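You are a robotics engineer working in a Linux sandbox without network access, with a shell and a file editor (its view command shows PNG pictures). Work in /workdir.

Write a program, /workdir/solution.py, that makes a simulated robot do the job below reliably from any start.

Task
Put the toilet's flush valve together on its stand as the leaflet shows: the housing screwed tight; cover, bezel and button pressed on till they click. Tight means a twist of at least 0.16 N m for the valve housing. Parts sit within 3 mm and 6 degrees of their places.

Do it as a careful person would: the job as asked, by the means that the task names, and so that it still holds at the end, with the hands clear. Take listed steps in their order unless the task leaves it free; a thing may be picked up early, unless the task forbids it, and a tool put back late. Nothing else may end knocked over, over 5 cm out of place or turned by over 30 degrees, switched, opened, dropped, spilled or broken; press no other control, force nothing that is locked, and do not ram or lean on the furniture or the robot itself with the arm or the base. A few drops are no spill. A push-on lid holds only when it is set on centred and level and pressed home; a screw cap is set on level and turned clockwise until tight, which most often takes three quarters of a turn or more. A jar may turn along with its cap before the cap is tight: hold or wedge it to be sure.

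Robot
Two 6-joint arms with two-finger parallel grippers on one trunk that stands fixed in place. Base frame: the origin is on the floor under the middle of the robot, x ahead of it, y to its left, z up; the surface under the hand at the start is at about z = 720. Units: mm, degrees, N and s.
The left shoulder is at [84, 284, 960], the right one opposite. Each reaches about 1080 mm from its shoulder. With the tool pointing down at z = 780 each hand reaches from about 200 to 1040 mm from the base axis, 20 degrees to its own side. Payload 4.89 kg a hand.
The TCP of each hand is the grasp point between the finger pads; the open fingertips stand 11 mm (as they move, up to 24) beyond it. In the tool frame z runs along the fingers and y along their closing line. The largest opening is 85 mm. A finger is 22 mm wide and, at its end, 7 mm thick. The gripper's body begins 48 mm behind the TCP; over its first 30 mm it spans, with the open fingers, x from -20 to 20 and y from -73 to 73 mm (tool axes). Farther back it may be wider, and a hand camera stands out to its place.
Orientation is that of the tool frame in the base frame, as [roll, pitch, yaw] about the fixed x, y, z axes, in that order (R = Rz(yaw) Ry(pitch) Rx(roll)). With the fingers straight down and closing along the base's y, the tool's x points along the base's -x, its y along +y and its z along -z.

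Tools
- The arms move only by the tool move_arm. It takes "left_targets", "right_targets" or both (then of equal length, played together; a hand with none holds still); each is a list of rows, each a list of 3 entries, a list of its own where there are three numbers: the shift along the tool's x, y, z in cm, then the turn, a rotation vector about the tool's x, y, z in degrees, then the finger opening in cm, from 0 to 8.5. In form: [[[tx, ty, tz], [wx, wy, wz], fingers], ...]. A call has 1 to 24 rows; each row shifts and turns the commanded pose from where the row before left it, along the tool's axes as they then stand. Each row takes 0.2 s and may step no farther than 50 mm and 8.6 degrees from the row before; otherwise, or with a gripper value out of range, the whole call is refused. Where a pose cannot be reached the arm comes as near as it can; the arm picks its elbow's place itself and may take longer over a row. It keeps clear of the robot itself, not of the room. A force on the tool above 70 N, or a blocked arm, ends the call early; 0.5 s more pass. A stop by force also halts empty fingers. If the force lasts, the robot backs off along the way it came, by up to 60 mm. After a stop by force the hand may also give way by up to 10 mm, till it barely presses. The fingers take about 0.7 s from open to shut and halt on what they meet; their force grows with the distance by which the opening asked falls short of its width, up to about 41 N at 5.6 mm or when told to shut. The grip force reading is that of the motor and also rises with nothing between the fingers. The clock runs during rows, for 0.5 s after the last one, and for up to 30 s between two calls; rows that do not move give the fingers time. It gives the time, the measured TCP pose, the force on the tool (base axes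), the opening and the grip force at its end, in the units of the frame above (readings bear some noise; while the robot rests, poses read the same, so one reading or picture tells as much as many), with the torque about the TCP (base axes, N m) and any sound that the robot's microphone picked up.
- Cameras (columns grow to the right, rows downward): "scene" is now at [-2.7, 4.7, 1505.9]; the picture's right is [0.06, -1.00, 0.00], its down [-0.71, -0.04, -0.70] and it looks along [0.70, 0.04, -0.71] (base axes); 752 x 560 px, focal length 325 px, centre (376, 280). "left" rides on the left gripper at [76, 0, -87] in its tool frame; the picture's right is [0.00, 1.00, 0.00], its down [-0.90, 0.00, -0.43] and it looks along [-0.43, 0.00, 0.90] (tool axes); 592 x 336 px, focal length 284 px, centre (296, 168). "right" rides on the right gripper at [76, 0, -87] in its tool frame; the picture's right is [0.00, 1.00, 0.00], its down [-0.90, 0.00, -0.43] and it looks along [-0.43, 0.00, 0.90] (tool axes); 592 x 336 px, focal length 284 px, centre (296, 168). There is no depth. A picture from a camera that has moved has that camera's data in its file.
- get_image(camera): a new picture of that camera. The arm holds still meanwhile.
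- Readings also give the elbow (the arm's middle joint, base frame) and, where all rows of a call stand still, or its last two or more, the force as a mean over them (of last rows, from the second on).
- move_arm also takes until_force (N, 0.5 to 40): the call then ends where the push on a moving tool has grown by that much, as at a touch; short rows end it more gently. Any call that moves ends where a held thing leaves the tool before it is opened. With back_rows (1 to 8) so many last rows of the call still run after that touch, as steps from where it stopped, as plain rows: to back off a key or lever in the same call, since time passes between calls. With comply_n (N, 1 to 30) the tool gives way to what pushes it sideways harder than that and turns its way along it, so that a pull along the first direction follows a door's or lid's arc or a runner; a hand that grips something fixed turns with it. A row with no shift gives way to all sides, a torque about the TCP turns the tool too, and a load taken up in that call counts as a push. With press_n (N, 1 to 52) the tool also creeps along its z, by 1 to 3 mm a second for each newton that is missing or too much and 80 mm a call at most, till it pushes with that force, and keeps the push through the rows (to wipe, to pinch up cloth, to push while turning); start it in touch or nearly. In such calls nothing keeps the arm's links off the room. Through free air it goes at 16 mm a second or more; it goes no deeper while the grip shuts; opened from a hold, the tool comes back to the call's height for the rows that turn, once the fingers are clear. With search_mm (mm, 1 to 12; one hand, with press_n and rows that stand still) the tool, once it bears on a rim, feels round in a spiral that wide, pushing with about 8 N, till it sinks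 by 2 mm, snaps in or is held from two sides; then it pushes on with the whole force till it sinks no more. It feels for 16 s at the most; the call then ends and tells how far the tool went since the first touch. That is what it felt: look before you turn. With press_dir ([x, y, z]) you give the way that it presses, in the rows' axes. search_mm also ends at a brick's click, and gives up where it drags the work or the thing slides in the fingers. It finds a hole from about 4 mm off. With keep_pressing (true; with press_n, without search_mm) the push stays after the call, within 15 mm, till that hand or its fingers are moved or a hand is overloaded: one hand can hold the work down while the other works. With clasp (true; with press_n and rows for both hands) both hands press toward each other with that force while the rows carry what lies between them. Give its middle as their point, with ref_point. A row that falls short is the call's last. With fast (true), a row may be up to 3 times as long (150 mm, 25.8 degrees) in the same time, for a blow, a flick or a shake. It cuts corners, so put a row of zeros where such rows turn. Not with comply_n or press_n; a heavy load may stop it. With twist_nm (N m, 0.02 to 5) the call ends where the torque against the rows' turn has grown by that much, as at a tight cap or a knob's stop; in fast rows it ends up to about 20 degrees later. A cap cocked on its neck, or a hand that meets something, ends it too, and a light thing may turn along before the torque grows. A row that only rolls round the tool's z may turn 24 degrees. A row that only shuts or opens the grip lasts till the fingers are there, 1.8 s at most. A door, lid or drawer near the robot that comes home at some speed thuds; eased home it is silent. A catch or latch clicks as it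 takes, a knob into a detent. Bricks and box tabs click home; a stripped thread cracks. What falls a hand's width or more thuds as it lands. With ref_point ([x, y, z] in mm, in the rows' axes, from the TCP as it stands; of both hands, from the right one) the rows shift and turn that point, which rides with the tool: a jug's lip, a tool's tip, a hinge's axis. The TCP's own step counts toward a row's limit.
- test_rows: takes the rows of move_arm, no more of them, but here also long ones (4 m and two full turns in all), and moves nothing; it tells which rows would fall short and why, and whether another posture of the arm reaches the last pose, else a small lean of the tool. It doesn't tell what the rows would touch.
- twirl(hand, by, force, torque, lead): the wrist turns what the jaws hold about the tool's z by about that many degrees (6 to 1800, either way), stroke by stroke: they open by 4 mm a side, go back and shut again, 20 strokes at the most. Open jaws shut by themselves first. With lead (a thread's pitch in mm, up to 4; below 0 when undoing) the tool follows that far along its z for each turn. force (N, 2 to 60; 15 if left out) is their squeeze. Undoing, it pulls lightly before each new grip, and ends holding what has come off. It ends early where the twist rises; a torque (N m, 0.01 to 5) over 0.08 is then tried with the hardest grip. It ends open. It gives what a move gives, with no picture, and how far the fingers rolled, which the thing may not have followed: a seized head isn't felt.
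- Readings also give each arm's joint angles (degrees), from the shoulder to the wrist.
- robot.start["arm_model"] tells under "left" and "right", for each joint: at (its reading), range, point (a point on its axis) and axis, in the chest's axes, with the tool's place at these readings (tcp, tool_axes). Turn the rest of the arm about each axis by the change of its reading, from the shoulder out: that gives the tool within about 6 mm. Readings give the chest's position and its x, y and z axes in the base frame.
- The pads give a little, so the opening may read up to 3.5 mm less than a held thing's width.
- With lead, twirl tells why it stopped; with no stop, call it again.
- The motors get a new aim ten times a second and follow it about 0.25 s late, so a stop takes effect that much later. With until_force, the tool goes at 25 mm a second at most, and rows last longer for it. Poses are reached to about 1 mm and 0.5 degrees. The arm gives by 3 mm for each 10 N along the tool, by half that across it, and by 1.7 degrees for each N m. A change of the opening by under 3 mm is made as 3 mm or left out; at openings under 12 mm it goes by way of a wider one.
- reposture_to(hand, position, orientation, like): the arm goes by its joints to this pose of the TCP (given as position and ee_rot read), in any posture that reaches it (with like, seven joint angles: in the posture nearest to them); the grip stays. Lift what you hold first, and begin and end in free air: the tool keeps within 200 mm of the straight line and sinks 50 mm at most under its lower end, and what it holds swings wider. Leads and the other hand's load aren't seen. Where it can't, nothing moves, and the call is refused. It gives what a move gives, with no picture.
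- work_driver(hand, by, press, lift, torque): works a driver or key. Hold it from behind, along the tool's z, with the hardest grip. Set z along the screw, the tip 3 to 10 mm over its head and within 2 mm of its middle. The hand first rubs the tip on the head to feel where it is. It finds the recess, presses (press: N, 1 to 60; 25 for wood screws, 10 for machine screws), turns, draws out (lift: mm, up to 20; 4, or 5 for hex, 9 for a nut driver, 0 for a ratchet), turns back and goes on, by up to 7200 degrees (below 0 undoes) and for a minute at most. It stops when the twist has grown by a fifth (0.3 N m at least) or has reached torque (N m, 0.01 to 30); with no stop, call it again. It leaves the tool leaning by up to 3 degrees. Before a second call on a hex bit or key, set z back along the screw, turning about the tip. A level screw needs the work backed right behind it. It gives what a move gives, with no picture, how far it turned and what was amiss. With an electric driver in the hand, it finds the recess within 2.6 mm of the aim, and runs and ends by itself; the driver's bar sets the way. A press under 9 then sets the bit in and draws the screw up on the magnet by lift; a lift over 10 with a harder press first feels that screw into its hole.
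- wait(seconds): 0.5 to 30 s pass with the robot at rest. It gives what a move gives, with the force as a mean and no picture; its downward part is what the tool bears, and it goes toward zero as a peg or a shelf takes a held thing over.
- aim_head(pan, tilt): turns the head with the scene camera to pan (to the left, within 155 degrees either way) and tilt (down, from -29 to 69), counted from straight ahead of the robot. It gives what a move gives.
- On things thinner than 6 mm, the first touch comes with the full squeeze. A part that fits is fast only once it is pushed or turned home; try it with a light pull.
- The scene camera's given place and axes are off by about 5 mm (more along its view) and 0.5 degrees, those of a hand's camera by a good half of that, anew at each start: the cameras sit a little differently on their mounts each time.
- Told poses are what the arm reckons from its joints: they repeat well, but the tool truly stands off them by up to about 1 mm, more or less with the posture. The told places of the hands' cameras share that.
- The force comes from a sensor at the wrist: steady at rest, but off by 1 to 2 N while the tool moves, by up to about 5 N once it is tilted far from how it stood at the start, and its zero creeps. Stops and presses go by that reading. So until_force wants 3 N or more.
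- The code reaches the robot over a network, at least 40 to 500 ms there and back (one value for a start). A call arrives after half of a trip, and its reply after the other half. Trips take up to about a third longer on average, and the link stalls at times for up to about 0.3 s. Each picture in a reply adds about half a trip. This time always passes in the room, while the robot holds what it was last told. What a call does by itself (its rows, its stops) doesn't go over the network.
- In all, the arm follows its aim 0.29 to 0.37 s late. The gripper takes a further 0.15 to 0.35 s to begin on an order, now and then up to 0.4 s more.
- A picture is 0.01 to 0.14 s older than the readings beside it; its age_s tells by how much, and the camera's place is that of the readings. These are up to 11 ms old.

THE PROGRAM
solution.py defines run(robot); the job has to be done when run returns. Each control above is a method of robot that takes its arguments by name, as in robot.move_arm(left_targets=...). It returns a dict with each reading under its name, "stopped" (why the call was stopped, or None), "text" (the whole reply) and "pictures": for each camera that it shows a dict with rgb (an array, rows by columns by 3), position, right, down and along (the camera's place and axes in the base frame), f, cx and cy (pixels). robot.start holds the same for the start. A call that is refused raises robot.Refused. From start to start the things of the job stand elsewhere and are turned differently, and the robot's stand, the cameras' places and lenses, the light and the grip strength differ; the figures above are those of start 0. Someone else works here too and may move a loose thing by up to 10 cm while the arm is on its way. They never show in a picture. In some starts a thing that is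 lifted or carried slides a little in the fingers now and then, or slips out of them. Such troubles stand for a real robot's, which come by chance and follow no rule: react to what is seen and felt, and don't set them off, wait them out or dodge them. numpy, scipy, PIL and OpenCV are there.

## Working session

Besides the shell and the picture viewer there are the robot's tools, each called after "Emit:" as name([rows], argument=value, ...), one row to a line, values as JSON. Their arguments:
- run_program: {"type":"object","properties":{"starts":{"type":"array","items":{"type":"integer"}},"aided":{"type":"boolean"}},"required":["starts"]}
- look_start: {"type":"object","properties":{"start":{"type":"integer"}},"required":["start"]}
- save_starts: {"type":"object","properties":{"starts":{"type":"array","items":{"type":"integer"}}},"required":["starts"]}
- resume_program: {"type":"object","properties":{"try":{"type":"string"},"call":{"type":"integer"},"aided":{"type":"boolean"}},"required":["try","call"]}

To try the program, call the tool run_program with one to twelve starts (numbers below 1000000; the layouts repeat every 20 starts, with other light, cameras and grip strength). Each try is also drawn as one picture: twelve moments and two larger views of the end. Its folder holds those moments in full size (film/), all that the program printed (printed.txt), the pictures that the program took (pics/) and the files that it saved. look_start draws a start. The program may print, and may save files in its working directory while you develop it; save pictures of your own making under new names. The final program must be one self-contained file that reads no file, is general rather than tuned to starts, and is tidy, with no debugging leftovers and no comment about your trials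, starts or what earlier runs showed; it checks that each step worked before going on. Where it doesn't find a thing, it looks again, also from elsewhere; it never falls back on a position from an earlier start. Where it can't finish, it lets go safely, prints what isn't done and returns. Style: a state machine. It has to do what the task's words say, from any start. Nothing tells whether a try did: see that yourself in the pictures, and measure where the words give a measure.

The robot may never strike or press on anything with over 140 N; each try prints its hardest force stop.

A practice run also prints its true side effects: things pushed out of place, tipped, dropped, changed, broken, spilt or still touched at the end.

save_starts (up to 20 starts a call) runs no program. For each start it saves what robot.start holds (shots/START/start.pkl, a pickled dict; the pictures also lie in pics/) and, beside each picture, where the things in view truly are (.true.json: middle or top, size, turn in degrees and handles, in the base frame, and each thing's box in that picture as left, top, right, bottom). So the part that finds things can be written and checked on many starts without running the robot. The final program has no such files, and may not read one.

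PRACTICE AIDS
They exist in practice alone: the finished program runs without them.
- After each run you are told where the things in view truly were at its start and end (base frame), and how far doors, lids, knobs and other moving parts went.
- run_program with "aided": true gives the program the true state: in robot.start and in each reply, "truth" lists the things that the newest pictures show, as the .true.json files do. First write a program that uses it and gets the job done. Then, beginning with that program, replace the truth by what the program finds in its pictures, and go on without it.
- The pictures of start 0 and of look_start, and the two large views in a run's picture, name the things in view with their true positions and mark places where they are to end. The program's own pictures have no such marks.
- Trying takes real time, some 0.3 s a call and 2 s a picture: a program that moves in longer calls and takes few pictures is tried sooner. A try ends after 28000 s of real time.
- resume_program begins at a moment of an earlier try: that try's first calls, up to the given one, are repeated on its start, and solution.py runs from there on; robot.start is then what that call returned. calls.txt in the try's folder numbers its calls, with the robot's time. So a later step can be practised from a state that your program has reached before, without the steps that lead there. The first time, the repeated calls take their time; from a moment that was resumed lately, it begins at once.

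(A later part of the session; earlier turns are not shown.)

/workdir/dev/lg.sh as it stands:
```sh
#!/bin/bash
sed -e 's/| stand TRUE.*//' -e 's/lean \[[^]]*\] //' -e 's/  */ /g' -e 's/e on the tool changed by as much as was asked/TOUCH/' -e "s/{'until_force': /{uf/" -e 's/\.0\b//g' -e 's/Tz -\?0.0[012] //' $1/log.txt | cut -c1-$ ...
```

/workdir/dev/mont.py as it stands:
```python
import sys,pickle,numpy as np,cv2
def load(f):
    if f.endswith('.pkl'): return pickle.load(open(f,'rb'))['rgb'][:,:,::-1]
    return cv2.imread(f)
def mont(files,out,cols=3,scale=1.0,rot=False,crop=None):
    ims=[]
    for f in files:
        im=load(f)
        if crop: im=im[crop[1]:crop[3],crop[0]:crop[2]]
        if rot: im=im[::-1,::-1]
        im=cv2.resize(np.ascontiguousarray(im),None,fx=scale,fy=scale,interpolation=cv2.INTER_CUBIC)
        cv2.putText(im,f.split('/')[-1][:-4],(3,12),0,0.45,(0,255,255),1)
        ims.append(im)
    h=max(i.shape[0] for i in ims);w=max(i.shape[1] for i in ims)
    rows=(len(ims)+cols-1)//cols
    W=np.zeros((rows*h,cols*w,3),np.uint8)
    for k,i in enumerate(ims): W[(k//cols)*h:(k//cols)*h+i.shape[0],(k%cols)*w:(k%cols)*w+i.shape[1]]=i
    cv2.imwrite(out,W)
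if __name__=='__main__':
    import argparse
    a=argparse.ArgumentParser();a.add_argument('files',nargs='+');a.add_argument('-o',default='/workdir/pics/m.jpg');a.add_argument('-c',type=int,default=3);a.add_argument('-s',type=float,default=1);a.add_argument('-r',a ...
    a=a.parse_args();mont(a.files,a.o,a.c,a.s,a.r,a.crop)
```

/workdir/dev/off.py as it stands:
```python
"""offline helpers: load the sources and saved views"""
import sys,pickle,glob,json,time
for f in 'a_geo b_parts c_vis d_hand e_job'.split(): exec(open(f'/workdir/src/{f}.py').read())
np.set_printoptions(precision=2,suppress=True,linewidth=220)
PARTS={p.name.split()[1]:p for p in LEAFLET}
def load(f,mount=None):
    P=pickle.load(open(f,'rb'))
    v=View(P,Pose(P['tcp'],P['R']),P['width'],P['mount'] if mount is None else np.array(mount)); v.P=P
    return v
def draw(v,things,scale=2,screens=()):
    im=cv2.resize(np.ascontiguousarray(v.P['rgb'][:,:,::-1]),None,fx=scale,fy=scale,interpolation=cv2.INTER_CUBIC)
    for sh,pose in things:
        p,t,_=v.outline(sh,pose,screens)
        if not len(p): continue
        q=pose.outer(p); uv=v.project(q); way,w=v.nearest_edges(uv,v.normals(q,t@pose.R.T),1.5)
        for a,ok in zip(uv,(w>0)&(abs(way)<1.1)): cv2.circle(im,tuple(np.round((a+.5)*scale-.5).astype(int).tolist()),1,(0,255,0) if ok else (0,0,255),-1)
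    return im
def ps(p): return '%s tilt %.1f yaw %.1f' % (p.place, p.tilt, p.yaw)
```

```bash
cd /workdir; cat src/c_vis.py src/b_parts.py
```

```text
# ------------------------------------------------------------------------------------------ vision

def sample(image, uv):
    """Bilinear samples of an image at pixel places of any shape (..., 2)."""
    flat = uv.reshape(-1, 2).astype(np.float32)
    count = len(flat)
    flat = np.concatenate([flat, np.zeros((512 - count % 512, 2), np.float32)]).reshape(-1, 512, 2)
    out = cv2.remap(image, flat, None, cv2.INTER_LINEAR, borderMode=cv2.BORDER_CONSTANT)
    return out.reshape(-1, *image.shape[2:])[:count].reshape(*uv.shape[:-1], *image.shape[2:])


def tip_reach(opening):
    """How far the fingertips stand beyond the TCP at an opening."""
    return math.sqrt(57.15 ** 2 - (opening / 2 - 5.5) ** 2) - 32.55


def finger_boxes(opening):
    """Opposite corners, in the tool's frame, of boxes round the fingers and their links."""
    half, tip = opening / 2, tip_reach(opening)
    boxes = np.array([[(-12.5, half - 1, tip - 39), (12.5, half + 14, tip + 1.5)],
                      [(-19, half + 1, -75), (19, half + 36, tip - 36)]])
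    return np.concatenate([boxes, boxes * [1, -1, 1]])


class View:
    """A picture of a hand's camera, with its colours and edges and the place of the fingers in it."""

    def __init__(self, picture, tool, opening, mount):
        self.told = Pose(picture["position"], np.c_[picture["right"], picture["down"], picture["along"]])
        self.f = picture["f"]
        self.middle = np.array([picture["cx"], picture["cy"]]) - 0.5
        self.tool, self.opening = tool, opening
        self.remount(mount)
        rgb = picture["rgb"].astype(np.float32)
        self.size = np.array(rgb.shape[1::-1])

        colour = cv2.GaussianBlur(rgb, (0, 0), 1.0) + 4.0
        greenish = colour[(colour[..., 1] > colour[..., 0]) & (colour[..., 1] > 1.05 * colour[..., 2])]
        level = np.log(colour / np.median(greenish if len(greenish) else colour.reshape(-1, 3), 0))
        shade = np.dstack([level[..., 0] - level[..., 1], level[..., 2] - level[..., 1], level.mean(2)])
        self.tints = {name: ((shade > low) & (shade < high)).all(2).astype(np.float32)
                      for name, (low, high) in TINTS.items()}

        tone = cv2.GaussianBlur(np.sqrt(rgb * (100.0 / max(np.median(rgb), 20.0)) + 12.0), (0, 0), 0.8)
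        self.du = cv2.Sobel(tone, cv2.CV_32F, 1, 0, scale=1 / 8)
        self.dv = cv2.Sobel(tone, cv2.CV_32F, 0, 1, scale=1 / 8)
        uu, vv, uv = (self.du ** 2).sum(2), (self.dv ** 2).sum(2), (self.du * self.dv).sum(2)
        self.grain = max(float(np.sqrt(np.quantile(uu + vv, 0.3))), 0.02)
        lines = np.dstack([uu - vv, 2 * uv]) / (uu + vv + (4.0 * self.grain) ** 2)[..., None]
        self.lines = cv2.GaussianBlur(lines, (0, 0), 1.0)

    def remount(self, mount):
        """Corrects the told camera by a shift and a turn in its own axes."""
        self.camera = self.told @ Pose(mount[:3], turn(mount[3:]))
        self.eye = self.camera.place

    def project(self, points):
        q = self.camera.inner(points)
        return self.middle + self.f * q[..., :2] / np.maximum(q[..., 2:], 1.0)

    def normals(self, points, tangents):
        d = self.project(points + 0.3 * tangents) - self.project(points)
        d /= np.linalg.norm(d, axis=-1, keepdims=True) + 1e-9
        return np.stack([-d[..., 1], d[..., 0]], -1)

    def shows(self, points, screens=()):
        """Which points lie within the picture, behind neither the fingers nor the screens (shape, pose)."""
        uv = self.project(points)
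        free = ((uv > 3) & (uv < self.size - 4)).all(-1)
        eye = self.tool.inner(self.eye)
        ray = self.tool.inner(points) - eye
        for box in finger_boxes(self.opening):
            enter, leave = slab(eye, ray, *box)
            free &= enter.max(-1) >= np.minimum(leave.min(-1), 1.0)
        for shape, pose in screens:
            free &= ~shape.hides(pose.inner(points), pose.inner(self.eye))
        return free

    def outline(self, shape, pose, screens=()):
        """The edges of a shape that the picture shows, in the shape's frame, and their share of all."""
        points, tangents = shape.edges(pose.inner(self.eye))
        free = self.shows(pose.outer(points), screens)
        return points[free], tangents[free], free.mean()

    def nearest_edges(self, uv, normals, reach):
        """For each place, the way along its normal to an edge of like direction, and that edge's weight."""
        steps = np.arange(-reach - 0.5, reach + 0.51, 0.5)
        at = uv[:, None] + steps[None, :, None] * normals[:, None]
        du, dv = sample(self.du, at), sample(self.dv, at)
        nu, nv = normals[:, 0, None, None], normals[:, 1, None, None]
        across = np.linalg.norm(du * nu + dv * nv, axis=-1)
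        along = np.linalg.norm(du * nv - dv * nu, axis=-1)
        mid, before, after = across[:, 1:-1], across[:, :-2], across[:, 2:]
        peak = (mid >= before) & (mid > after) & (mid > 2.0 * along[:, 1:-1]) & (mid > 2.2 * self.grain)
        strength = peak * mid / (mid + 6.0 * self.grain)
        best = (strength * np.exp(-(steps[1:-1] / reach) ** 2)).argmax(1)
        i = np.arange(len(uv))
        a, b, c = before[i, best], mid[i, best], after[i, best]
        shift = 0.25 * (a - c) / np.minimum(a - 2 * b + c, -1e-6)
        return steps[1:-1][best] + np.clip(shift, -0.25, 0.25), strength[i, best]

    def merit(self, shape, pose, screens=()):
        """How well edges and colour bear out that the shape stands at a pose, from 0 to 1."""
        points, tangents, share = self.outline(shape, pose, screens)
        skin = shape.skin(pose, self.eye)
        skin = skin[self.shows(skin, screens)]
        if len(points) < 30:
            return 0.0
        points = pose.outer(points)
        way, weight = self.nearest_edges(self.project(points), self.normals(points, tangents @ pose.R.T), 1.5)
        colour = sample(self.tints[shape.tint], self.project(skin)).mean() if len(skin) else 1.0
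        met = np.mean((weight > 0) & (np.abs(way) < 1.1)) / (0.85 if shape.mirrors_the_bench(pose) else 1.0)
        return min(1.0, met) * min(1.0, colour / 0.5) * min(1.0, share / 0.35)

    def on_paper(self, shape, middle):
        """Whether paper shows in place of the bench beside a thing, as it does beside the leaflet's drawings."""
        aside = np.outer(shape.radius + np.arange(15, 76, 5), (0, 1, 0))
        sides = at_height(middle, TABLE) + np.stack([aside, -aside])
        seen = self.shows(sides)
        paper = (sample(self.tints["grey"], self.project(sides)) * seen).sum(1)
        return (paper > 0.4 * np.maximum(seen.sum(1), 4)).any()

    def patches(self, shape, things):
        """Places on the bench with the most edges in a shape's colour, apart from things (shape, pose)."""
        busy = np.linalg.norm(self.lines, axis=2) * cv2.dilate(self.tints[shape.tint], np.ones((3, 3)))
        for other, pose in things:
            outline = cv2.convexHull(self.project(pose.outer(other.hull)).astype(np.int32))
            cv2.fillConvexPoly(busy, outline, 0)
            cv2.polylines(busy, [outline], True, 0, 5)
        level = BOARD + min(shape.radius, shape.height / 2)
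        size = self.f * max(shape.radius, shape.height / 3) / (self.eye[2] - level)
        busy = cv2.GaussianBlur(busy, (0, 0), 0.8 * size)
        rows, columns = np.nonzero((busy == cv2.dilate(busy, np.ones((int(size),) * 2))) & (busy > 0.03))
        rays = np.c_[(np.c_[columns, rows] - self.middle) / self.f, np.ones(len(rows))] @ self.camera.R.T
        places = (self.eye + rays * (level - self.eye[2]) / rays[:, 2:])[np.argsort(-busy[rows, columns])]
        return [place for place in places if gap(place, self.eye) < 330 and self.shows(place)]

    def scores(self, shape, R, places):
        """A quick, tolerant merit for many neighbouring places of a shape, all with one orientation."""
        centre = Pose(places.mean(0), R)
        skin = shape.skin(centre, self.eye) - centre.place
        colour = np.ones(len(places))
        if len(skin):
            colour = sample(self.tints[shape.tint], self.project(places[:, None] + skin)).mean(1)
        scores = np.zeros(len(places))
        likely = colour > 0.3
        if likely.any():
            points, tangents = (part[::3] @ R.T for part in shape.edges(centre.inner(self.eye)))
            nu, nv = self.normals(centre.place + points, tangents).T
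            lines = sample(self.lines, self.project(places[likely, None] + points))
            agreement = (lines[..., 0] * (nu ** 2 - nv ** 2) + lines[..., 1] * 2 * nu * nv).mean(1)
            scores[likely] = agreement * np.minimum(1.0, colour[likely] / 0.5)
        return scores


def settle(outlines, spread, first_reach):
    """Fits small unknowns, of about the given spread, so that outlines fall on the pictures' edges.

    outlines(x) gives a list of (view, points, tangents) in the base frame. Edges are sought within a
    reach in pixels that narrows from round to round."""
    spread = np.array(spread, float)
    x = np.zeros(len(spread))
    for reach in [*range(first_reach, 4, -2), 4, 3, 2, 1.5, 1.5]:
        targets = []
        for view, points, tangents in outlines(x):
            uv, normals = view.project(points), view.normals(points, tangents)
            way, weight = view.nearest_edges(uv, normals, reach)
            targets.append((uv + way[:, None] * normals, normals, weight))
        weight = np.concatenate([target[2] for target in targets])

        def misses(y):
            return np.concatenate([((view.project(points) - goal) * normals).sum(1)
                                   for (view, points, _), (goal, normals, _) in zip(outlines(y), targets)])

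        miss = misses(x)
        slope = np.stack([(misses(x + 0.01 * e) - miss) / 0.01 for e in np.eye(len(x))], 1)
        step = np.zeros(len(x))
        for _ in range(4):
            w = weight / (1 + ((miss + slope @ step) / (0.3 * reach)) ** 2)
            step = -np.linalg.solve(slope.T @ (slope * w[:, None]) + np.diag(spread ** -2.0),
                                    slope.T @ (w * miss) + x / spread ** 2)
        x = x + step
    return x


# Spreads for fit: shifts along three axes, then turns about them. IN_THE_JAWS is in the tool's axes.
ON_A_LEVEL = (4, 4, 0.01, 0.01, 0.01, 4)
UPRIGHT = (4, 4, 2, 0.01, 0.01, 4)
NEARLY_UPRIGHT = (4, 4, 2, 2, 2, 4)
ANYHOW = (6, 6, 6, 8, 8, 8)
IN_THE_JAWS = (3, 1, 2, 0.5, 3, 2)


def fit(views, shape, pose, spread, screens=(), reach=4):
    """Refines a pose of a shape in one or more pictures. Gives the pose and its merit."""
    edges = [view.outline(shape, pose, screens)[:2] for view in views]
    pivot, axes = pose.outer(shape.middle), views[0].tool.R if spread is IN_THE_JAWS else np.eye(3)

    def moved(x):
        return pose.turned(axes @ x[3:], pivot).shifted(axes @ x[:3])

    def outlines(x):
        trial = moved(x)
        return [(view, trial.outer(points), tangents @ trial.R.T) for view, (points, tangents) in zip(views, edges)]

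    found = moved(settle(outlines, spread, reach))
    return found, np.mean([view.merit(shape, found, screens) for view in views])


def peaks(view, shape, guesses, reach):
    """Slides each guessed pose over its level, up to reach either way. Gives likely poses, the best first."""
    found = []
    for guess in guesses:
        step = 1.7 * (view.eye[2] - guess.outer(shape.middle)[2]) / view.f
        line = np.arange(-math.ceil(reach / step), math.ceil(reach / step) + 1) * step
        places = guess.place + np.stack(np.meshgrid(line, line, [0.0]), -1).reshape(-1, 3)
        places = places[view.shows(places + guess.R @ shape.middle)]
        tiles = np.round((places - guess.place) / 50) @ [1, 1000, 0]
        for tile in np.unique(tiles):
            near = places[tiles == tile]
            scores = view.scores(shape, guess.R, near)
            if scores.max() > 0.1:
                found.append((scores.max(), Pose(near[scores.argmax()], guess.R)))
    return [pose for _, pose in sorted(found, key=lambda peak: -peak[0])]


def scan(view, shape, guesses, reach, spread, screens=(), count=3):
    """Finds a shape near guessed poses. Gives (pose, merit) pairs, the best first."""
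    finds = [fit([view], shape, pose, spread, screens) for pose in peaks(view, shape, guesses, reach)[:count]]
    return sorted(finds, key=lambda find: -find[1])


def yawed(shape, place, R=np.eye(3)):
    """Poses of a shape at a place, turned about its axis in all the ways that look different."""
    return [Pose(place, R @ turn(yaw * UP)) for yaw in (range(-30, 30, 10) if shape.nuts else [0])]


def flipped(shape, pose):
    """The pose of a shape that is turned end for end."""
    return pose.turned(180 * pose.R[:, 0], pose.outer(shape.middle))


def tumbled(shape, middle):
    """Poses of a shape about its middle, with its axis pointing every way."""
    pitch = min(15.0, 900 / shape.height)
    poses = []
    for tilt in np.linspace(0, 180, round(180 / pitch) + 1):
        count = max(1, round(360 / pitch * math.sin(math.radians(tilt))))
        for k in range(count):
            R = turn(360 * k / count * UP) @ turn([tilt, 0, 0])
            poses.append(Pose(middle - R @ shape.middle, R))
    return poses


def scan_tumbled(views, shape, middles, screens, count=8):
    """Finds a shape in any orientation near one of some places. Gives (pose, merit) pairs.

    Those come first that account for the most edges."""
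    def evidence(find):
        return (find[1] - 0.35) * sum(len(view.outline(shape, find[0], screens)[0]) for view in views)

    guesses = [pose for middle in middles for pose in tumbled(shape, middle)]
    finds = []
    for view in views:
        for pose in peaks(view, shape, guesses, 20)[:count]:
            pose = fit([view], shape, pose, ANYHOW, screens, 6)[0]
            pose = max(yawed(shape, pose.place, pose.R), key=lambda turned: view.merit(shape, turned, screens))
            finds.append(fit(views, shape, fit(views, shape, pose, ANYHOW, screens, 8)[0], ANYHOW, screens))
    finds += [fit(views, shape, flipped(shape, pose), ANYHOW, screens) for pose, _ in sorted(finds, key=evidence)[-2:]]
    return sorted(finds, key=evidence, reverse=True)


# --------------------------------------------------------------------------------------- the valve

# Colours as ranges of log red/green, log blue/green and log brightness, all against the mat's.
TINTS = {
    "slate": ((-0.17, 0.22, -1.2), (0.17, 0.48, 1.0)),
    "grey": ((0.10, -0.04, -1.2), (0.36, 0.27, 2.0)),
    "white": ((0.10, -0.04, -0.3), (0.36, 0.22, 2.0)),
    "blue": ((-2.0, 0.40, -2.0), (0.15, 2.0, 2.0)),
    "green": ((-2.0, -2.0, -2.0), (0.10, -0.18, 2.0)),
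    "red": ((0.65, -2.0, -2.0), (3.0, 0.5, 2.0)),
}

STAND = Shape("slate", tubes=[(0, 70, 0, 13.5)], circles=[(69.7, 13.5), (70, 0)], faces=[(50, 14), (62, 14)],
              nuts=[(28.9, 36, 13, 22.5), (30.4, 36, 22.5, 24)],
              hexagons=[(36, 24), (30.4, 24), (28.9, 22.5), (36, 14), (28.9, 14)])
# With parts in its socket, the stand is best measured by its rim alone.
STAND_RIM = Shape("slate", tubes=[(0, 70, 0, 13.5)], circles=[(69.7, 13.5), (70, 0)], faces=[(50, 14), (62, 14)])


@dataclass(frozen=True)
class Part:
    name: str
    shape: Shape
    home: float             # height of its foot in the finished valve
    touch: float            # height of its foot where lowering it ends
    width: float            # what the jaws close on
    tip: float              # height of the fingertips over its foot
    waist: float            # height over its foot at which it is taken crosswise
    stored: float = BOARD   # height of its foot where it is laid out
    off_centre: float = 0   # a soft ring is taken by its wall
    reversible: bool = False
    finish: str = ""        # "screw" or "click"
    press: tuple = ()       # opening of the fingers that press it home, and the height where they bear


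SEAT = Part("valve seat", Shape(
    "grey", tubes=[(0, 23, 14, 27), (0, 29, 27, 30), (12, 25, 30, 41), (12, 23.6, 41, 42.4), (12, 14.2, 42, 46.2)],
    circles=[(12, 46.2), (14, 46.2), (23.6, 42.4), (25, 40.8), (29, 29.8)], faces=[(19, 42.4), (20, 0), (25, 36)],
    nuts=[(0, 28, 0, 14)], hexagons=[(28, 0), (28, 14)]),
    home=TABLE + 14, touch=TABLE + 14, width=58, tip=16, waist=28.5)
SEAL = Part("rubber seal", Shape(
    "red", tubes=[(15.7, 22.8, 0, 5)], circles=[(22.7, 4.9), (15.8, 4.7), (22.8, 0.2), (15.7, 0.2)],
    faces=[(19.2, 5), (19.2, 0)]),
    home=TABLE + 56.6, touch=TABLE + 58.8, width=12, tip=1.2, waist=2.5, stored=TABLE + 17,
    off_centre=17, reversible=True)
PISTON = Part("valve piston", Shape(
    "white", tubes=[(0, 11, 2, 16), (0, 22, 16, 18.8), (0, 11, 18.8, 100), (0, 8, 100, 109.5), (0, 6.2, 109, 111.2)],
    circles=[(22.1, 18.7), (22, 16), (11, 19.2), (11, 100), (8, 109.4), (6.2, 111.2), (8, 0)],
    faces=[(17, 18.8), (17, 16), (11, 45), (11, 80), (3, 111.2)]),
    home=TABLE + 45.6, touch=TABLE + 45.8, width=22, tip=66, waist=55, stored=TABLE + 12)
HOUSING = Part("valve housing", Shape(
    "white", tubes=[(26, 29, 0, 42), (11.6, 29, 42, 44.2), (23, 29, 44, 52), (23, 26, 52, 58.2)],
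    circles=[(23, 58.1), (25.6, 58.1), (29, 51.8), (11.6, 44.3), (23.1, 44.2), (29.1, 0.3), (26, 0)],
    faces=[(17, 44.2), (24.3, 58.2), (29, 38), (29, 6)]),
    home=TABLE + 44, touch=TABLE + 50, width=58, tip=44, waist=28, finish="screw")
FLOAT = Part("valve float", Shape(
    "blue", tubes=[(11.6, 22, 0, 28.6), (13.2, 21.8, 28, 30)],
    circles=[(21.7, 30), (13.2, 30.1), (11.6, 28.6), (22, 0.2), (11.6, 0)], faces=[(17.5, 30), (17, 0), (22, 15)]),
    home=TABLE + 88, touch=TABLE + 88, width=44, tip=18, waist=15, reversible=True)
COVER = Part("valve cover", Shape(
    "grey", tubes=[(27, 30, 0, 27.2), (11.6, 30, 27, 30)],
    circles=[(29.8, 29.8), (11.6, 30.1), (30, 0.3), (27, 0), (26.8, 27), (13.3, 27)],
    faces=[(17, 30), (25, 30), (30, 15), (20, 27)]),
    home=TABLE + 96, touch=TABLE + 97.5, width=60, tip=11, waist=16, finish="click", press=(34, 30))
RING = Part("spacer ring", Shape(
    "green", tubes=[(11.5, 18.7, 0, 11), (12.4, 18.5, 10.5, 12)],
    circles=[(18.4, 11.9), (12.4, 12.1), (11.4, 11), (18.8, 0.3), (11.5, 0.3)],
    faces=[(15.4, 12), (15.2, 0), (18.7, 6)]),
    home=TABLE + 126, touch=TABLE + 126, width=38, tip=2.5, waist=6, reversible=True)
BEZEL = Part("button bezel", Shape(
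    "grey", tubes=[(7.6, 14, 0, 13), (0, 26, 13, 16.5), (20.4, 26, 16, 24.8), (21.8, 25.8, 24, 26)],
    circles=[(25.7, 25.8), (21.8, 26), (20.4, 24.8), (26, 13), (13.8, 0.5), (7.6, 0.2)],
    faces=[(8, 16.5), (23.7, 26), (20, 13), (26, 17), (26, 21)], chrome=True),
    home=TABLE + 146, touch=TABLE + 147.2, width=52, tip=8, waist=19, finish="click", press=(0, 16))
BUTTON = Part("flush button", Shape(
    "grey", tubes=[(0, 20, 0, 17.8), (0, 19, 17, 19)],
    circles=[(19.5, 18.5), (10, 19.1), (8.5, 19), (19.8, 0.3)],
    faces=[(4, 19), (14.5, 19), (12, 0), (20, 6), (20, 12)], chrome=True),
    home=TABLE + 162, touch=TABLE + 163.2, width=40, tip=11, waist=10, finish="click", press=(0, 19))

LEAFLET = (SEAT, SEAL, PISTON, HOUSING, FLOAT, COVER, RING, BEZEL, BUTTON)
```

```bash
cd /workdir; grep -n "rubber seal" runs/033_start42/log.txt | head -3; dev/lg.sh runs/033_start42 200 | awk '/v016_grip_seal/{f=1} f{print; n++} n>48{exit}'; python3 dev/mont.py runs/033_start42/v018_check_seal.pkl runs/033_start42/v019_examine_seal.pkl runs/033_start42/v020_examine_seal.pkl runs/033_start42/v021_examine_seal.pkl -c 2 -s 1.3; cat dev/t9.py
```

```text
64:SEEK rubber seal
69:SIGHT rubber seal
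73:GRIP rubber seal
 PIC v016_grip_seal TRUE [720, 238, 740] yaw -91 tilt 0 z [737, 742] 
 hold True [ 0.71 -17.52 25. ] axis [ 0.01 0. -1. ] 0.85 world [719.3 237.92 738.07] tilt 0.5 yaw -0
CARRY rubber seal
 99.3 l n7 w5 -> [737.1 86.6 845. ] yaw 0.2 F [-0.2 0.3 0.1] w 11.5 TRUE [737, 70, 822] yaw -90 tilt 0 z [819, 825]
 PIC v017_carry_seal TRUE [737, 70, 822] yaw -90 tilt 0 z [819, 825] 
 hold True [ 0.78 -17.42 24.55] axis [ 0. 0. -1.] 0.86 world [736.12 69.26 820.4 ] tilt 0.5 yaw 0.3
 stand True [735.84 69.16 720. ] tilt 0 yaw -0.1 0.91
DROP rubber seal low 0 2
 103.3 l n3 w5 -> [736.5 87.3 809.3] yaw -0.2 F [0.3 0.3 0.2] w 5 TRUE [736, 73, 781] yaw -90 tilt 7 z [775, 787]
RECOVER rubber seal
 104.5 l n2 w5 -> [736.5 87.3 809.3] yaw -0.1 F [0.2 0.1 0.1] w 5 TRUE [736, 73, 781] yaw -90 tilt 7 z [775, 787]
 106.2 l n2 w19 -> [736.5 87.3 809.3] yaw -0.1 F [0.3 0.1 0.4] w 19.1 TRUE [736, 73, 781] yaw -90 tilt 7 z [775, 787]
 108 l n5 w19 -> [736.5 87.2 936.2] yaw -0.2 F [-0.4 -0.1 -0.3] w 19.1 TRUE [736, 73, 781] yaw -90 tilt 7 z [775, 787]
CHECK rubber seal
 109.6 l n4 w85 -> [755.9 68.4 826.6] yaw 0.2 F [0.2 0.1 0. ] w 85.3 TRUE [736, 73, 781] yaw -90 tilt 7 z [775, 787]
 PIC v018_check_seal TRUE [736, 73, 781] yaw -90 tilt 7 z [775, 787] 
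 stand True [735.43 68.71 720. ] tilt 0 yaw -0.1 0.83
 check [736.09 67.65 776.09] tilt 1.2 yaw -0.1 0.32
EXAMINE rubber seal
 111.5 l n3 w85 -> [735.5 69.2 848.9] yaw -0.2 F [ 0.2 0.1 -0.1] w 85.3 TRUE [736, 73, 781] yaw -90 tilt 7 z [775, 787]
 PIC v019_examine_seal TRUE [736, 73, 781] yaw -90 tilt 7 z [775, 787] 
 114.9 l n11 w85 -> [735.6 69.2 848.8] yaw 65.3 F [0. 0. 0.] w 85.3 TRUE [736, 73, 781] yaw -90 tilt 7 z [775, 787]
 PIC v020_examine_seal TRUE [736, 73, 781] yaw -90 tilt 7 z [775, 787] 
 120.1 l n20 w85 -> [735.8 69.2 849.1] yaw -65 F [ 0.1 -0.1 -0.1] w 85.3 TRUE [736, 73, 781] yaw -90 tilt 7 z [775, 787]
 PIC v021_examine_seal TRUE [736, 73, 781] yaw -90 tilt 7 z [775, 787] 
 tumbled 3 [735. 69. 781.] [736.3 72.5 780.9] t6 0.90 | [736.3 72.4 780.7] t174 0.87 | [736.5 72.5 779.8] t160 0.55
GRIP rubber seal
 131.6 l n28 w19 -> [718.5 55.6 819.9] yaw 84.3 F [-0.2 -0.2 0.8] w 18.7 TRUE [736, 73, 781] yaw -90 tilt 7 z [775, 787]
 133.4 l n5 w19 {uf6} -> [719. 62.5 808.1] yaw 84.3 F [-0.7 0.1 0.2] Tz -0.03 w 18.7 TRUE [736, 73, 781] yaw -90 tilt 7 z [775, 787]
 135.2 l n2 w5 -> [719. 62.5 808.2] yaw 84.3 F [-0.4 0. 0.1] w 4 TRUE [736, 70, 778] yaw -98 tilt 0 z [776, 781]
 136.9 l n2 w19 -> [719. 62.5 808.2] yaw 84.3 F [-0.2 0. 0.3] w 19.1 TRUE [736, 70, 778] yaw -98 tilt 0 z [776, 781]
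 138.1 l n2 w19 -> [718.4 56.3 820.6] yaw 84.8 F [-0.5 0. -0.1] Tz -0.03 w 19.1 TRUE [736, 70, 778] yaw -98 tilt 0 z [776, 781]
SEEK rubber seal
 142.4 l n17 w19 -> [721.3 72.2 934.6] yaw 0.1 F [-0.2 -0.2 0.1] w 19.1 TRUE [736, 70, 778] yaw -98 tilt 0 z [776, 781]
 PIC v022_seek_seal TRUE [736, 70, 778] yaw -98 tilt 0 z [776, 781] 
 stand True [736.1 69.1 720. ] tilt 0 yaw -0.1 0.88
 stock cover [ 710. -215. 728.] 1.00; ring [721. 341. 728.] 0.95; float [826. 341. 728.] 0.94; button [ 775. -146. 730.] 0.90; piston [838. -92. 731.] 0.80; housing [ 840. -216. 728.] 0.78; bezel [711
 strays []
 146.3 l n2 w19 -> [720.7 68.2 934.8] yaw 0.1 F [-0.2 0. 0. ] Tz 0.03 w 19.1 TRUE [736, 70, 778] yaw -98 tilt 0 z [776, 781]
 PIC v023_seek_seal TRUE [736, 70, 778] yaw -98 tilt 0 z [776, 781] 
 stand True [735.64 68.69 720. ] tilt 0 yaw -0.1 0.91
 stock cover [ 710. -215. 728.] 0.99; ring [720. 340. 728.] 0.95; float [826. 341. 728.] 0.92; button [ 774. -146. 730.] 0.90; piston [838. -92. 731.] 0.82; housing [ 839. -215. 728.] 0.79; bezel [710
 strays []
 150.6 l n4 w19 -> [839.1 67.1 935.2] yaw -0.4 F [-0.5 0. 0. ] w 19.1 TRUE [736, 70, 778] yaw -98 tilt 0 z [776, 781]
 PIC v024_seek_seal TRUE [736, 70, 778] yaw -98 tilt 0 z [776, 781] 
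 stand True [733.93 68.81 720. ] tilt 0 yaw -0.1 0.96
 stock piston [837. -91. 731.] 0.93; float [825. 340. 729.] 0.86; button [ 774. -146. 730.] 0.80
 strays []
 155.8 l n7 w19 -> [600.6 66.4 935.4] yaw 0.2 F [ 0. 0.1 -0.2] w 19.1 TRUE [736, 70, 778] yaw -98 tilt 0 z [776, 781]
exec(open('/workdir/dev/off.py').read())
from multiprocessing import Pool
class R_: start={}; Refused=Exception
def job(v):
    P=v.P; J=Job(R_); J.stand=Pose(*P['stand']); J.bench=J.stand.place; J.fitted=P['fitted']
    J.loose={p:Pose(*P['loose'][p.name]) for p in LEAFLET if p.name in P['loose'] and p is not J.part}
    J.hold=P['hold'] and Pose(*P['hold']); return J
def lasttruth(f,name):
    r,b=f.rsplit('/',1); 
    for g in sorted(glob.glob(r+'/v*.pkl'),reverse=True):
        if g<=f:
            t=pickle.load(open(g,'rb'))['truth'].get(name)
            if t: return t
def one(f):
    v=load(f); J=job(v); sh=J.part.shape; t=lasttruth(f,J.part.name); c=np.array(t['centre']); st=f.split('_')[-2]
    o='%s %s t%d '%(f[9:-4],c,t['tilt'])
    if st=='examine':
        k=int(f.split('/')[-1][1:4]); r=f.rsplit('/',1)[0]
        vs=[load(g) for j in range(3) for g in glob.glob('%s/v%03d_examine*'%(r,k+j))]
        m=at_height(v.tool.place,740); F=[x for x in scan_tumbled(vs,sh,[m],J.obstacles()) if J.possible(x[0],5)]; seen=[]
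        for p,mm in F:
            if any(p.axis@q>0.95 for q in seen): continue
            seen.append(p.axis); o+='| %.2f %s d%.0f '%(mm,p.axis.round(1),np.linalg.norm(p.outer(sh.middle)-c))
            if len(seen)==2: break
    elif st=='seek':
        o+='vis %d '%v.shows(c)+str([int(gap(l[-1],c)) for l in J.strays_in(v)])
    elif st=='grip' and J.hold:
        o+='%s %s %.2f'%(J.regard_hold(v),J.hold.axis,v.merit(sh,v.tool@J.hold))
    return o
if __name__=='__main__':
    cv2.setNumThreads(1); fs=[]
    for spec in sys.argv[1:]:
        r,n,lim=spec.split(':'); L=sorted(glob.glob('runs/%s/v*_%s.pkl'%(r,n))); i=0; got=[]
        while i<len(L):
            st=L[i].split('_')[-2]
            if st in('examine','seek','grip') and i>2: got.append(L[i])
            i+=3 if st=='examine' else 1
        fs+=got[:int(lim)]
    with Pool(2) as P:
        for o in P.map(one,fs,1): print(o)
```

```bash
cd /workdir; dev/lg.sh runs/033_start42 220 | grep -A1 -E "^(EXAMINE|GRIP|RECOVER)|tumbled 3|cannot" | grep -vE "^--|PIC" | sed -n 8,90p; python3 dev/mont.py runs/033_start42/v018_check_seal.pkl runs/033_start42/v019_examine_seal.pkl runs/033_start42/v074_examine_seal.pkl runs/033_start42/v075_examine_seal.pkl -c 2 -s 1.3
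```

```text
 104.5 l n2 w5 -> [736.5 87.3 809.3] yaw -0.1 F [0.2 0.1 0.1] w 5 TRUE [736, 73, 781] yaw -90 tilt 7 z [775, 787]
EXAMINE rubber seal
 111.5 l n3 w85 -> [735.5 69.2 848.9] yaw -0.2 F [ 0.2 0.1 -0.1] w 85.3 TRUE [736, 73, 781] yaw -90 tilt 7 z [775, 787]
 tumbled 3 [735. 69. 781.] [736.3 72.5 780.9] t6 0.90 | [736.3 72.4 780.7] t174 0.87 | [736.5 72.5 779.8] t160 0.55
GRIP rubber seal
 131.6 l n28 w19 -> [718.5 55.6 819.9] yaw 84.3 F [-0.2 -0.2 0.8] w 18.7 TRUE [736, 73, 781] yaw -90 tilt 7 z [775, 787]
EXAMINE rubber seal
 170.8 l n10 w85 -> [756.2 112.2 825.2] yaw -0.1 F [-0.1 0. 0.2] w 85.3 TRUE [736, 70, 778] yaw -98 tilt 0 z [776, 781]
 tumbled 3 [755. 112. 738.] [738.5 93.3 732.2] t104 0.00 | [738.4 93.6 732.2] t75 0.00 | [747.4 88.5 737.1] t89 0.00
SEEK rubber seal
EXAMINE rubber seal
 191.2 l n10 w85 -> [881.7 513.5 804.3] yaw -0.3 F [-0.6 0.6 -0.9] Tz -0.04 w 85.3 TRUE [736, 70, 778] yaw -98 tilt 0 z [776, 781]
 tumbled 3 [967. 529. 737.] [994.4 540.2 735.7] t43 0.46 | [985.3 520.5 735.9] t142 0.47 | [987.2 533.5 739.7] t142 0.46
SEEK rubber seal
EXAMINE rubber seal
 265.7 l n5 w85 -> [885.6 499.4 804. ] yaw -0.1 F [-0.1 0.3 -1.8] w 85.3 TRUE [736, 70, 778] yaw -98 tilt 0 z [776, 781]
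 tumbled 3 [1011. 524. 735.] [1013.3 503.1 747. ] t26 0.56 | [1012.6 503.6 747.7] t154 0.49 | [1001.1 519. 736. ] t127 0.39
GRIP rubber seal
 287.3 l n20 w19 -> [979.4 498. 934.4] yaw -4.3 F [0.2 0.2 0.2] Tz 0.03 w 19.1 TRUE [736, 70, 778] yaw -98 tilt 0 z [776, 781]
RECOVER rubber seal
 288.6 l n2 w19 -> [979.5 498. 934.9] yaw -4.3 F [-0.2 0. 0.2] w 19.1 TRUE [736, 70, 778] yaw -98 tilt 0 z [776, 781]
EXAMINE rubber seal
 296.2 l n5 w85 -> [896.7 449. 803. ] yaw -0 F [-0.3 0.4 -1.2] w 85.3 TRUE [736, 70, 778] yaw -98 tilt 0 z [776, 781]
 tumbled 3 [983. 460. 736.] [957.4 482.1 731.1] t54 0.30 | [957.9 481.6 731.6] t122 0.30 | [967.8 482.1 728.7] t124 0.29
SEEK rubber seal
EXAMINE rubber seal
 320.7 l n5 w85 -> [888. 491.2 799.9] yaw -0.2 F [-0.6 0.4 -1.3] w 85.3 TRUE [736, 70, 778] yaw -98 tilt 0 z [776, 781]
 tumbled 3 [1008. 514. 732.] [983.5 525.3 732.9] t40 0.50 | [989.5 531.2 731.2] t40 0.47 | [985.6 526. 732.4] t141 0.46
SEEK rubber seal
EXAMINE rubber seal
 434.4 r n5 w85 -> [ 519.9 -460.2 960.7] yaw 0.2 F [-0.4 0.3 0. ] w 85.3 TRUE [736, 70, 778] yaw -98 tilt 0 z [776, 781]
 tumbled 3 [732. 71. 781.] [736.4 69.2 778.2] t1 0.90 | [736.3 68.7 778.6] t176 0.85 | [735.5 68.9 776.3] t131 0.53
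GRIP rubber seal
 454.3 l n17 w19 -> [715.3 86.1 812.4] yaw -0.1 F [-0.8 0.3 -1.9] w 19.4 TRUE [736, 70, 778] yaw -98 tilt 0 z [776, 781]
EXAMINE rubber seal
 502.4 l n10 w85 -> [879.7 519.5 808.7] yaw -0.2 F [-0.4 0.4 -1.2] w 85.3 TRUE [735, 69, 779] yaw -98 tilt 0 z [776, 781]
 tumbled 3 [974. 538. 740.] [985.3 534.8 741.6] t37 0.51 | [981.8 516.4 736.1] t39 0.48 | [985. 535.2 742.4] t143 0.49
SEEK rubber seal
EXAMINE rubber seal
 588.5 l n5 w85 -> [883.9 505.1 799.3] yaw 0.1 F [-0.3 -0.1 -0.9] Tz 0.03 w 85.3 TRUE [735, 69, 779] yaw -98 tilt 0 z [776, 781]
 tumbled 3 [973. 521. 732.] [991.9 516.3 729.3] t40 0.44 | [980.7 515.1 735.8] t140 0.42 | [993.4 516.1 728.7] t141 0.41
SEEK rubber seal
EXAMINE rubber seal
 643 r n5 w85 -> [ 520.3 -460.4 959.7] yaw -0.2 F [-0.5 0.5 0.8] w 85.3 TRUE [735, 69, 779] yaw -98 tilt 0 z [776, 781]
 tumbled 3 [732. 71. 781.] [735.1 68. 778.4] t1 0.91 | [735.2 67.7 778.5] t178 0.90 | [735.1 68.1 774.7] t134 0.54
GRIP rubber seal
 663.5 l n12 w19 -> [738.5 94.8 814. ] yaw -60.4 F [-0.6 0.3 -1.2] Tz 0.04 w 19.1 TRUE [735, 69, 779] yaw -98 tilt 0 z [776, 781]
EXAMINE rubber seal
 709.8 l n10 w85 -> [881.2 516.9 803.2] yaw -0.1 F [-0.6 0.3 -1.3] w 85.3 TRUE [734, 69, 779] yaw -99 tilt 0 z [776, 781]
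 tumbled 3 [970. 534. 735.] [959.5 541.7 736.2] t26 0.43 | [982.7 515.7 735.7] t36 0.47 | [990.8 532.4 735. ] t149 0.45
SEEK rubber seal
```

View /workdir/pics/m.jpg

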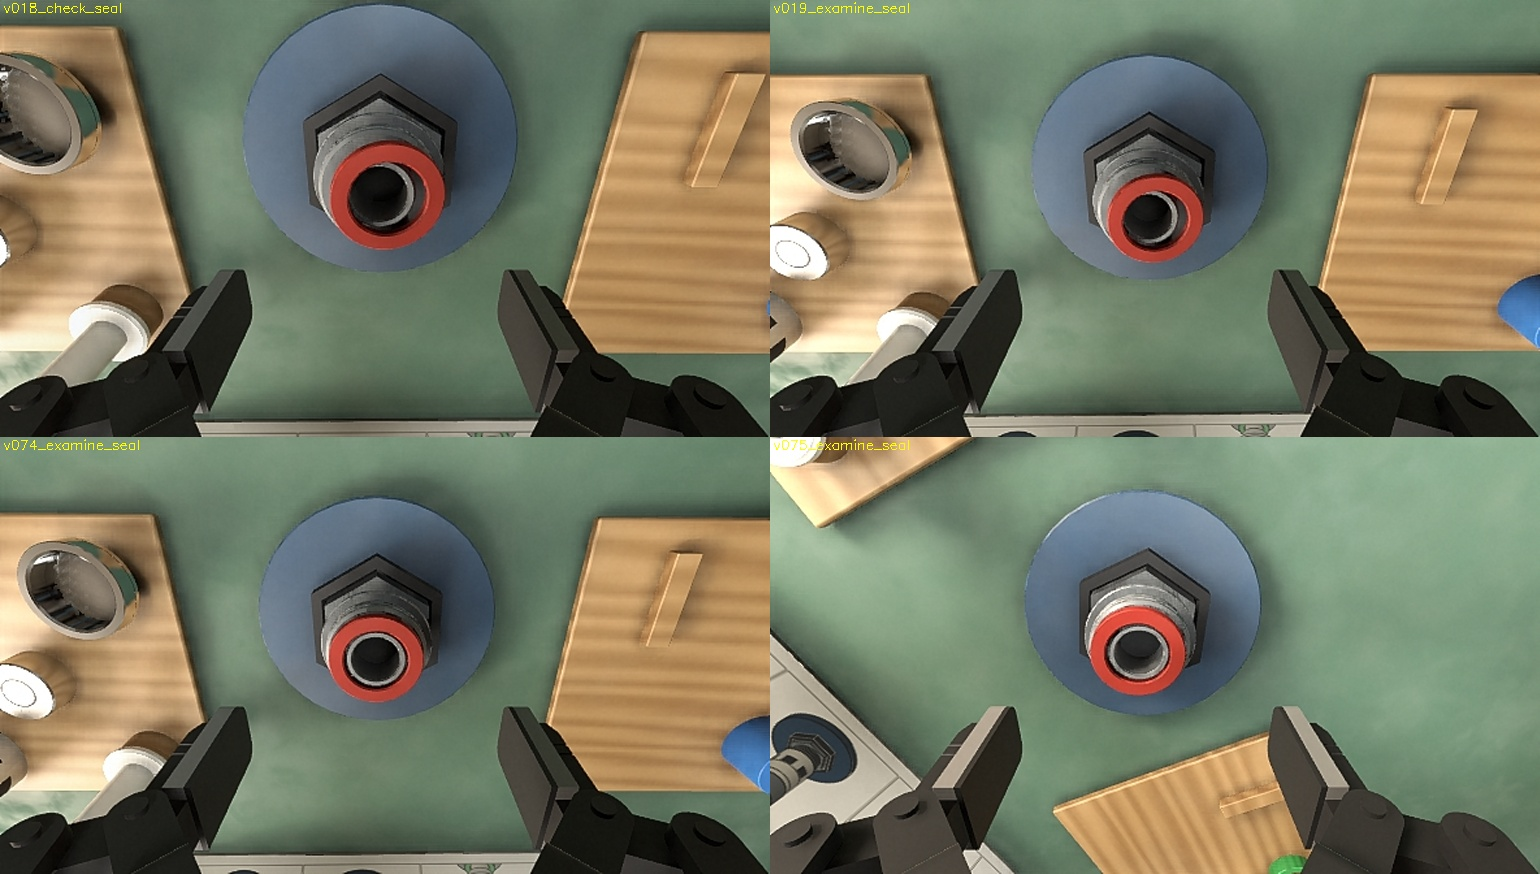

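```bash
cd /workdir; dev/lg.sh runs/033_start53 220 | awk '/DROP valve housing/{f=1} f{print}' | grep -E "^(EXAMINE|GRIP|RECOVER)|tumbled|cannot|PIC v.*examine" | head -70; ls runs/033_start53/*housing* | head -30 | xargs -n1 basename | tr '\n' ' '
```

```text
RECOVER valve housing
EXAMINE valve housing
 PIC v048_examine_housing TRUE [894, -102, 749] yaw -2 tilt 90 z [720, 778] 
 PIC v049_examine_housing TRUE [894, -102, 749] yaw -2 tilt 90 z [720, 778] 
 PIC v050_examine_housing TRUE [894, -102, 749] yaw -2 tilt 90 z [720, 778] 
 tumbled 3 [673. -30. 907.] [663.3 -24. 779.7] t16 0.37 | [678.6 -28.1 791. ] t44 0.33 | [657.2 -28.1 807.4] t13 0.33
 tumbled 1 [662. -84. 758.] [674.5 -79.5 756.6] t91 0.06 | [676.2 -78. 755.5] t88 0.06 | [668.5 -85.2 770.4] t100 0.09
 tumbled 1 [ 795. -315. 758.] [ 782.3 -309.2 763.8] t55 0.24 | [ 818.7 -318.4 759.1] t143 0.21 | [ 782.6 -314. 760.9] t126 0.00
 tumbled 1 [634. 106. 758.] [651. 122.8 751.1] t162 0.00 | [650.5 122.6 753.7] t17 0.00
 tumbled 1 [622. 257. 758.] 
 tumbled 1 [618. 185. 758.] 
 tumbled 1 [ 807. -322. 758.] 
 tumbled 1 [670. 96. 758.] 
 tumbled 1 [ 371. -120. 758.] [371.5 -98.1 730.8] t89 0.46 | [369.8 -96.1 730.3] t101 0.45 | [ 369.7 -102.1 730.6] t102 0.44
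 tumbled 1 [381. 176. 758.] [368.5 197.8 731.8] t102 0.44 | [380.2 170.6 758.2] t87 0.37 | [374.1 152.4 760. ] t97 0.35
 tumbled 1 [ 370. -290. 758.] [ 368.4 -300.3 737. ] t102 0.47 | [ 370.3 -323.7 729.8] t102 0.46 | [ 368.8 -299.3 735.8] t77 0.38
 tumbled 1 [379. 12. 758.] [365.1 5.5 748.3] t102 0.47 | [374.1 -11.3 759.2] t96 0.41 | [370.1 -4.2 730.9] t89 0.42
 tumbled 1 [373. 390. 758.] [368.6 385.3 733.6] t102 0.44 | [370.4 371.4 733.8] t88 0.42 | [374.1 387.3 752.7] t96 0.31
 tumbled 1 [ 762. -597. 758.] [ 755.2 -586.8 761. ] t133 0.53 | [ 749. -593.7 757. ] t52 0.52 | [ 735. -607.6 744.4] t46 0.44
 tumbled 1 [759. 534. 758.] [737.9 542.3 740.2] t63 0.63 | [745.8 540.3 748.7] t55 0.66 | [753.5 533.5 754.5] t132 0.48
 tumbled 1 [646. 119. 758.] 
 tumbled 1 [619. 260. 758.] 
EXAMINE valve housing
 PIC v066_examine_housing TRUE [894, -102, 749] yaw -2 tilt 90 z [720, 778] 
 PIC v067_examine_housing TRUE [894, -102, 749] yaw -2 tilt 90 z [720, 778] 
 PIC v068_examine_housing TRUE [894, -102, 749] yaw -2 tilt 90 z [720, 778] 
 tumbled 3 [738. 542. 758.] [756.7 560.3 750.3] t74 0.24 | [750.4 553.3 742.6] t103 0.20 | [744. 551.3 741.9] t96 0.19
 tumbled 1 [879. 532. 758.] [853. 546. 741.4] t55 0.57 | [861.4 538.2 752.3] t55 0.58 | [870.5 536.4 751.6] t133 0.43
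EXAMINE valve housing
 PIC v071_examine_housing TRUE [894, -102, 749] yaw -2 tilt 90 z [720, 778] 
 PIC v072_examine_housing TRUE [894, -102, 749] yaw -2 tilt 90 z [720, 778] 
 PIC v073_examine_housing TRUE [894, -102, 749] yaw -2 tilt 90 z [720, 778] 
 tumbled 3 [853. 546. 758.] [870.4 557.4 729.7] t118 0.24 | [871.1 552.3 741.3] t100 0.21 | [865.6 561.4 739.4] t72 0.21
 tumbled 1 [ 634. -592. 758.] [ 639.5 -595.6 752.9] t54 0.57 | [ 628.8 -592.1 761.4] t62 0.52 | [ 636.1 -591.3 754.9] t134 0.45
 tumbled 1 [ 658. -360. 758.] [ 655.9 -328.9 750.7] t80 0.48 | [ 659.7 -328.2 748.6] t100 0.47 | [ 648.6 -330.7 752.4] t114 0.28
EXAMINE valve housing
 PIC v075_examine_housing TRUE [894, -102, 749] yaw -2 tilt 90 z [720, 778] 
 PIC v076_examine_housing TRUE [894, -102, 749] yaw -2 tilt 90 z [720, 778] 
 PIC v077_examine_housing TRUE [894, -102, 749] yaw -2 tilt 90 z [720, 778] 
 tumbled 3 [ 640. -596. 758.] [ 622.7 -611.5 749.5] t94 0.19 | [ 656. -604.1 757.8] t65 0.22 | [ 632.4 -610.6 751.4] t97 0.20
 tumbled 1 [635. 532. 758.] [615.3 545.5 742.6] t54 0.66 | [622.5 539.6 750.2] t55 0.60 | [615.3 538. 752.5] t54 0.56
 tumbled 1 [509. 515. 758.] [526.9 544.5 744.4] t52 0.56 | [483.7 545.3 740.9] t55 0.56 | [502.5 546. 740.7] t54 0.53
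EXAMINE valve housing
 PIC v079_examine_housing TRUE [894, -102, 749] yaw -2 tilt 90 z [720, 778] 
 PIC v080_examine_housing TRUE [894, -102, 749] yaw -2 tilt 90 z [720, 778] 
 PIC v081_examine_housing TRUE [894, -102, 749] yaw -2 tilt 90 z [720, 778] 
 tumbled 3 [615. 546. 758.] [634.2 565. 740.5] t70 0.25 | [636.9 565.9 737.6] t108 0.24 | [633.3 551.9 745. ] t97 0.24
EXAMINE valve housing
 PIC v082_examine_housing TRUE [894, -102, 749] yaw -2 tilt 90 z [720, 778] 
 PIC v083_examine_housing TRUE [894, -102, 749] yaw -2 tilt 90 z [720, 778] 
 PIC v084_examine_housing TRUE [894, -102, 749] yaw -2 tilt 90 z [720, 778] 
 tumbled 3 [527. 544. 758.] [545.5 561.7 749.2] t71 0.24 | [544. 551.3 742.5] t97 0.23 | [509.7 553.4 743.2] t103 0.22
 tumbled 1 [ 513. -592. 758.] [ 497.8 -608. 744.9] t44 0.48 | [ 501. -593.3 756. ] t54 0.49 | [ 501.7 -603.9 757. ] t39 0.41
 tumbled 1 [ 384. -540. 758.] [ 369.8 -529.9 730.3] t102 0.45 | [ 373.2 -530.2 713.8] t78 0.40 | [ 371.2 -560.2 768.8] t91 0.37
 tumbled 1 [ 372. -600. 758.] [ 380.9 -587.5 764.6] t54 0.54 | [ 381.5 -601.1 754.6] t44 0.47 | [ 372.3 -581.7 761.8] t89 0.49
 tumbled 1 [370. 437. 758.] [365.8 461.4 739.6] t102 0.46 | [378.5 418.8 758.6] t87 0.42 | [365.7 461.1 740. ] t78 0.29
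 tumbled 1 [508. 529. 758.] [492. 545.2 742.4] t54 0.69 | [484.3 545.6 741.2] t54 0.65 | [506.2 540. 745.1] t132 0.50
 tumbled 1 [362. 539. 758.] [378. 529.5 763.1] t54 0.59 | [378.1 538.6 759.5] t43 0.44 | [377.7 540.1 763.5] t49 0.41
EXAMINE valve housing
 PIC v087_examine_housing TRUE [894, -102, 749] yaw -2 tilt 90 z [720, 778] 
 PIC v088_examine_housing TRUE [894, -102, 749] yaw -2 tilt 90 z [720, 778] 
 PIC v089_examine_housing TRUE [894, -102, 749] yaw -2 tilt 90 z [720, 778] 
 tumbled 3 [492. 545. 758.] [506. 551.4 742.4] t98 0.24 | [515.4 557.9 735. ] t117 0.24 | [504.7 553.5 743. ] t102 0.22
EXAMINE valve housing
 PIC v090_examine_housing TRUE [894, -102, 749] yaw -2 tilt 90 z [720, 778] 
 PIC v091_examine_housing TRUE [894, -102, 749] yaw -2 tilt 90 z [720, 778] 
 PIC v092_examine_housing TRUE [894, -102, 749] yaw -2 tilt 90 z [720, 778] 
 tumbled 3 [378. 529. 763.] [372.9 519.7 773.6] t92 0.30 | [369.6 550.7 744.6] t90 0.29 | [380.1 516.8 749.7] t88 0.29
 tumbled 1 [ 621. -181. 758.] [ 647. -184.6 739.1] t24 0.34 | [ 649.1 -177.9 747.3] t118 0.16 | [ 640. -174.6 758.7] t26 0.24
 tumbled 1 [662. 75. 758.] 
v044_seek_housing.pkl v045_sight_housing.pkl v046_grip_housing.pkl v047_check_housing.pkl v048_examine_housing.pkl v049_examine_housing.pkl v050_examine_housing.pkl v051_seek_housing.pkl v052_seek_housing.pkl v053_seek_housing.pkl v054_seek_housing.pkl v055_seek_housing.pkl v056_seek_housing.pkl v057_seek_housing.pkl v058_seek_housing.pkl v059_seek_housing.pkl v060_seek_housing.pkl v061_seek_housing.pkl v062_seek_housing.pkl v063_seek_housing.pkl v064_seek_housing.pkl v065_seek_housing.pkl v066_examine_housing.pkl v067_examine_housing.pkl v068_examine_housing.pkl v069_seek_housing.pkl v070_seek_housing.pkl v071_examine_housing.pkl v072_examine_housing.pkl v073_examine_housing.pkl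 
```

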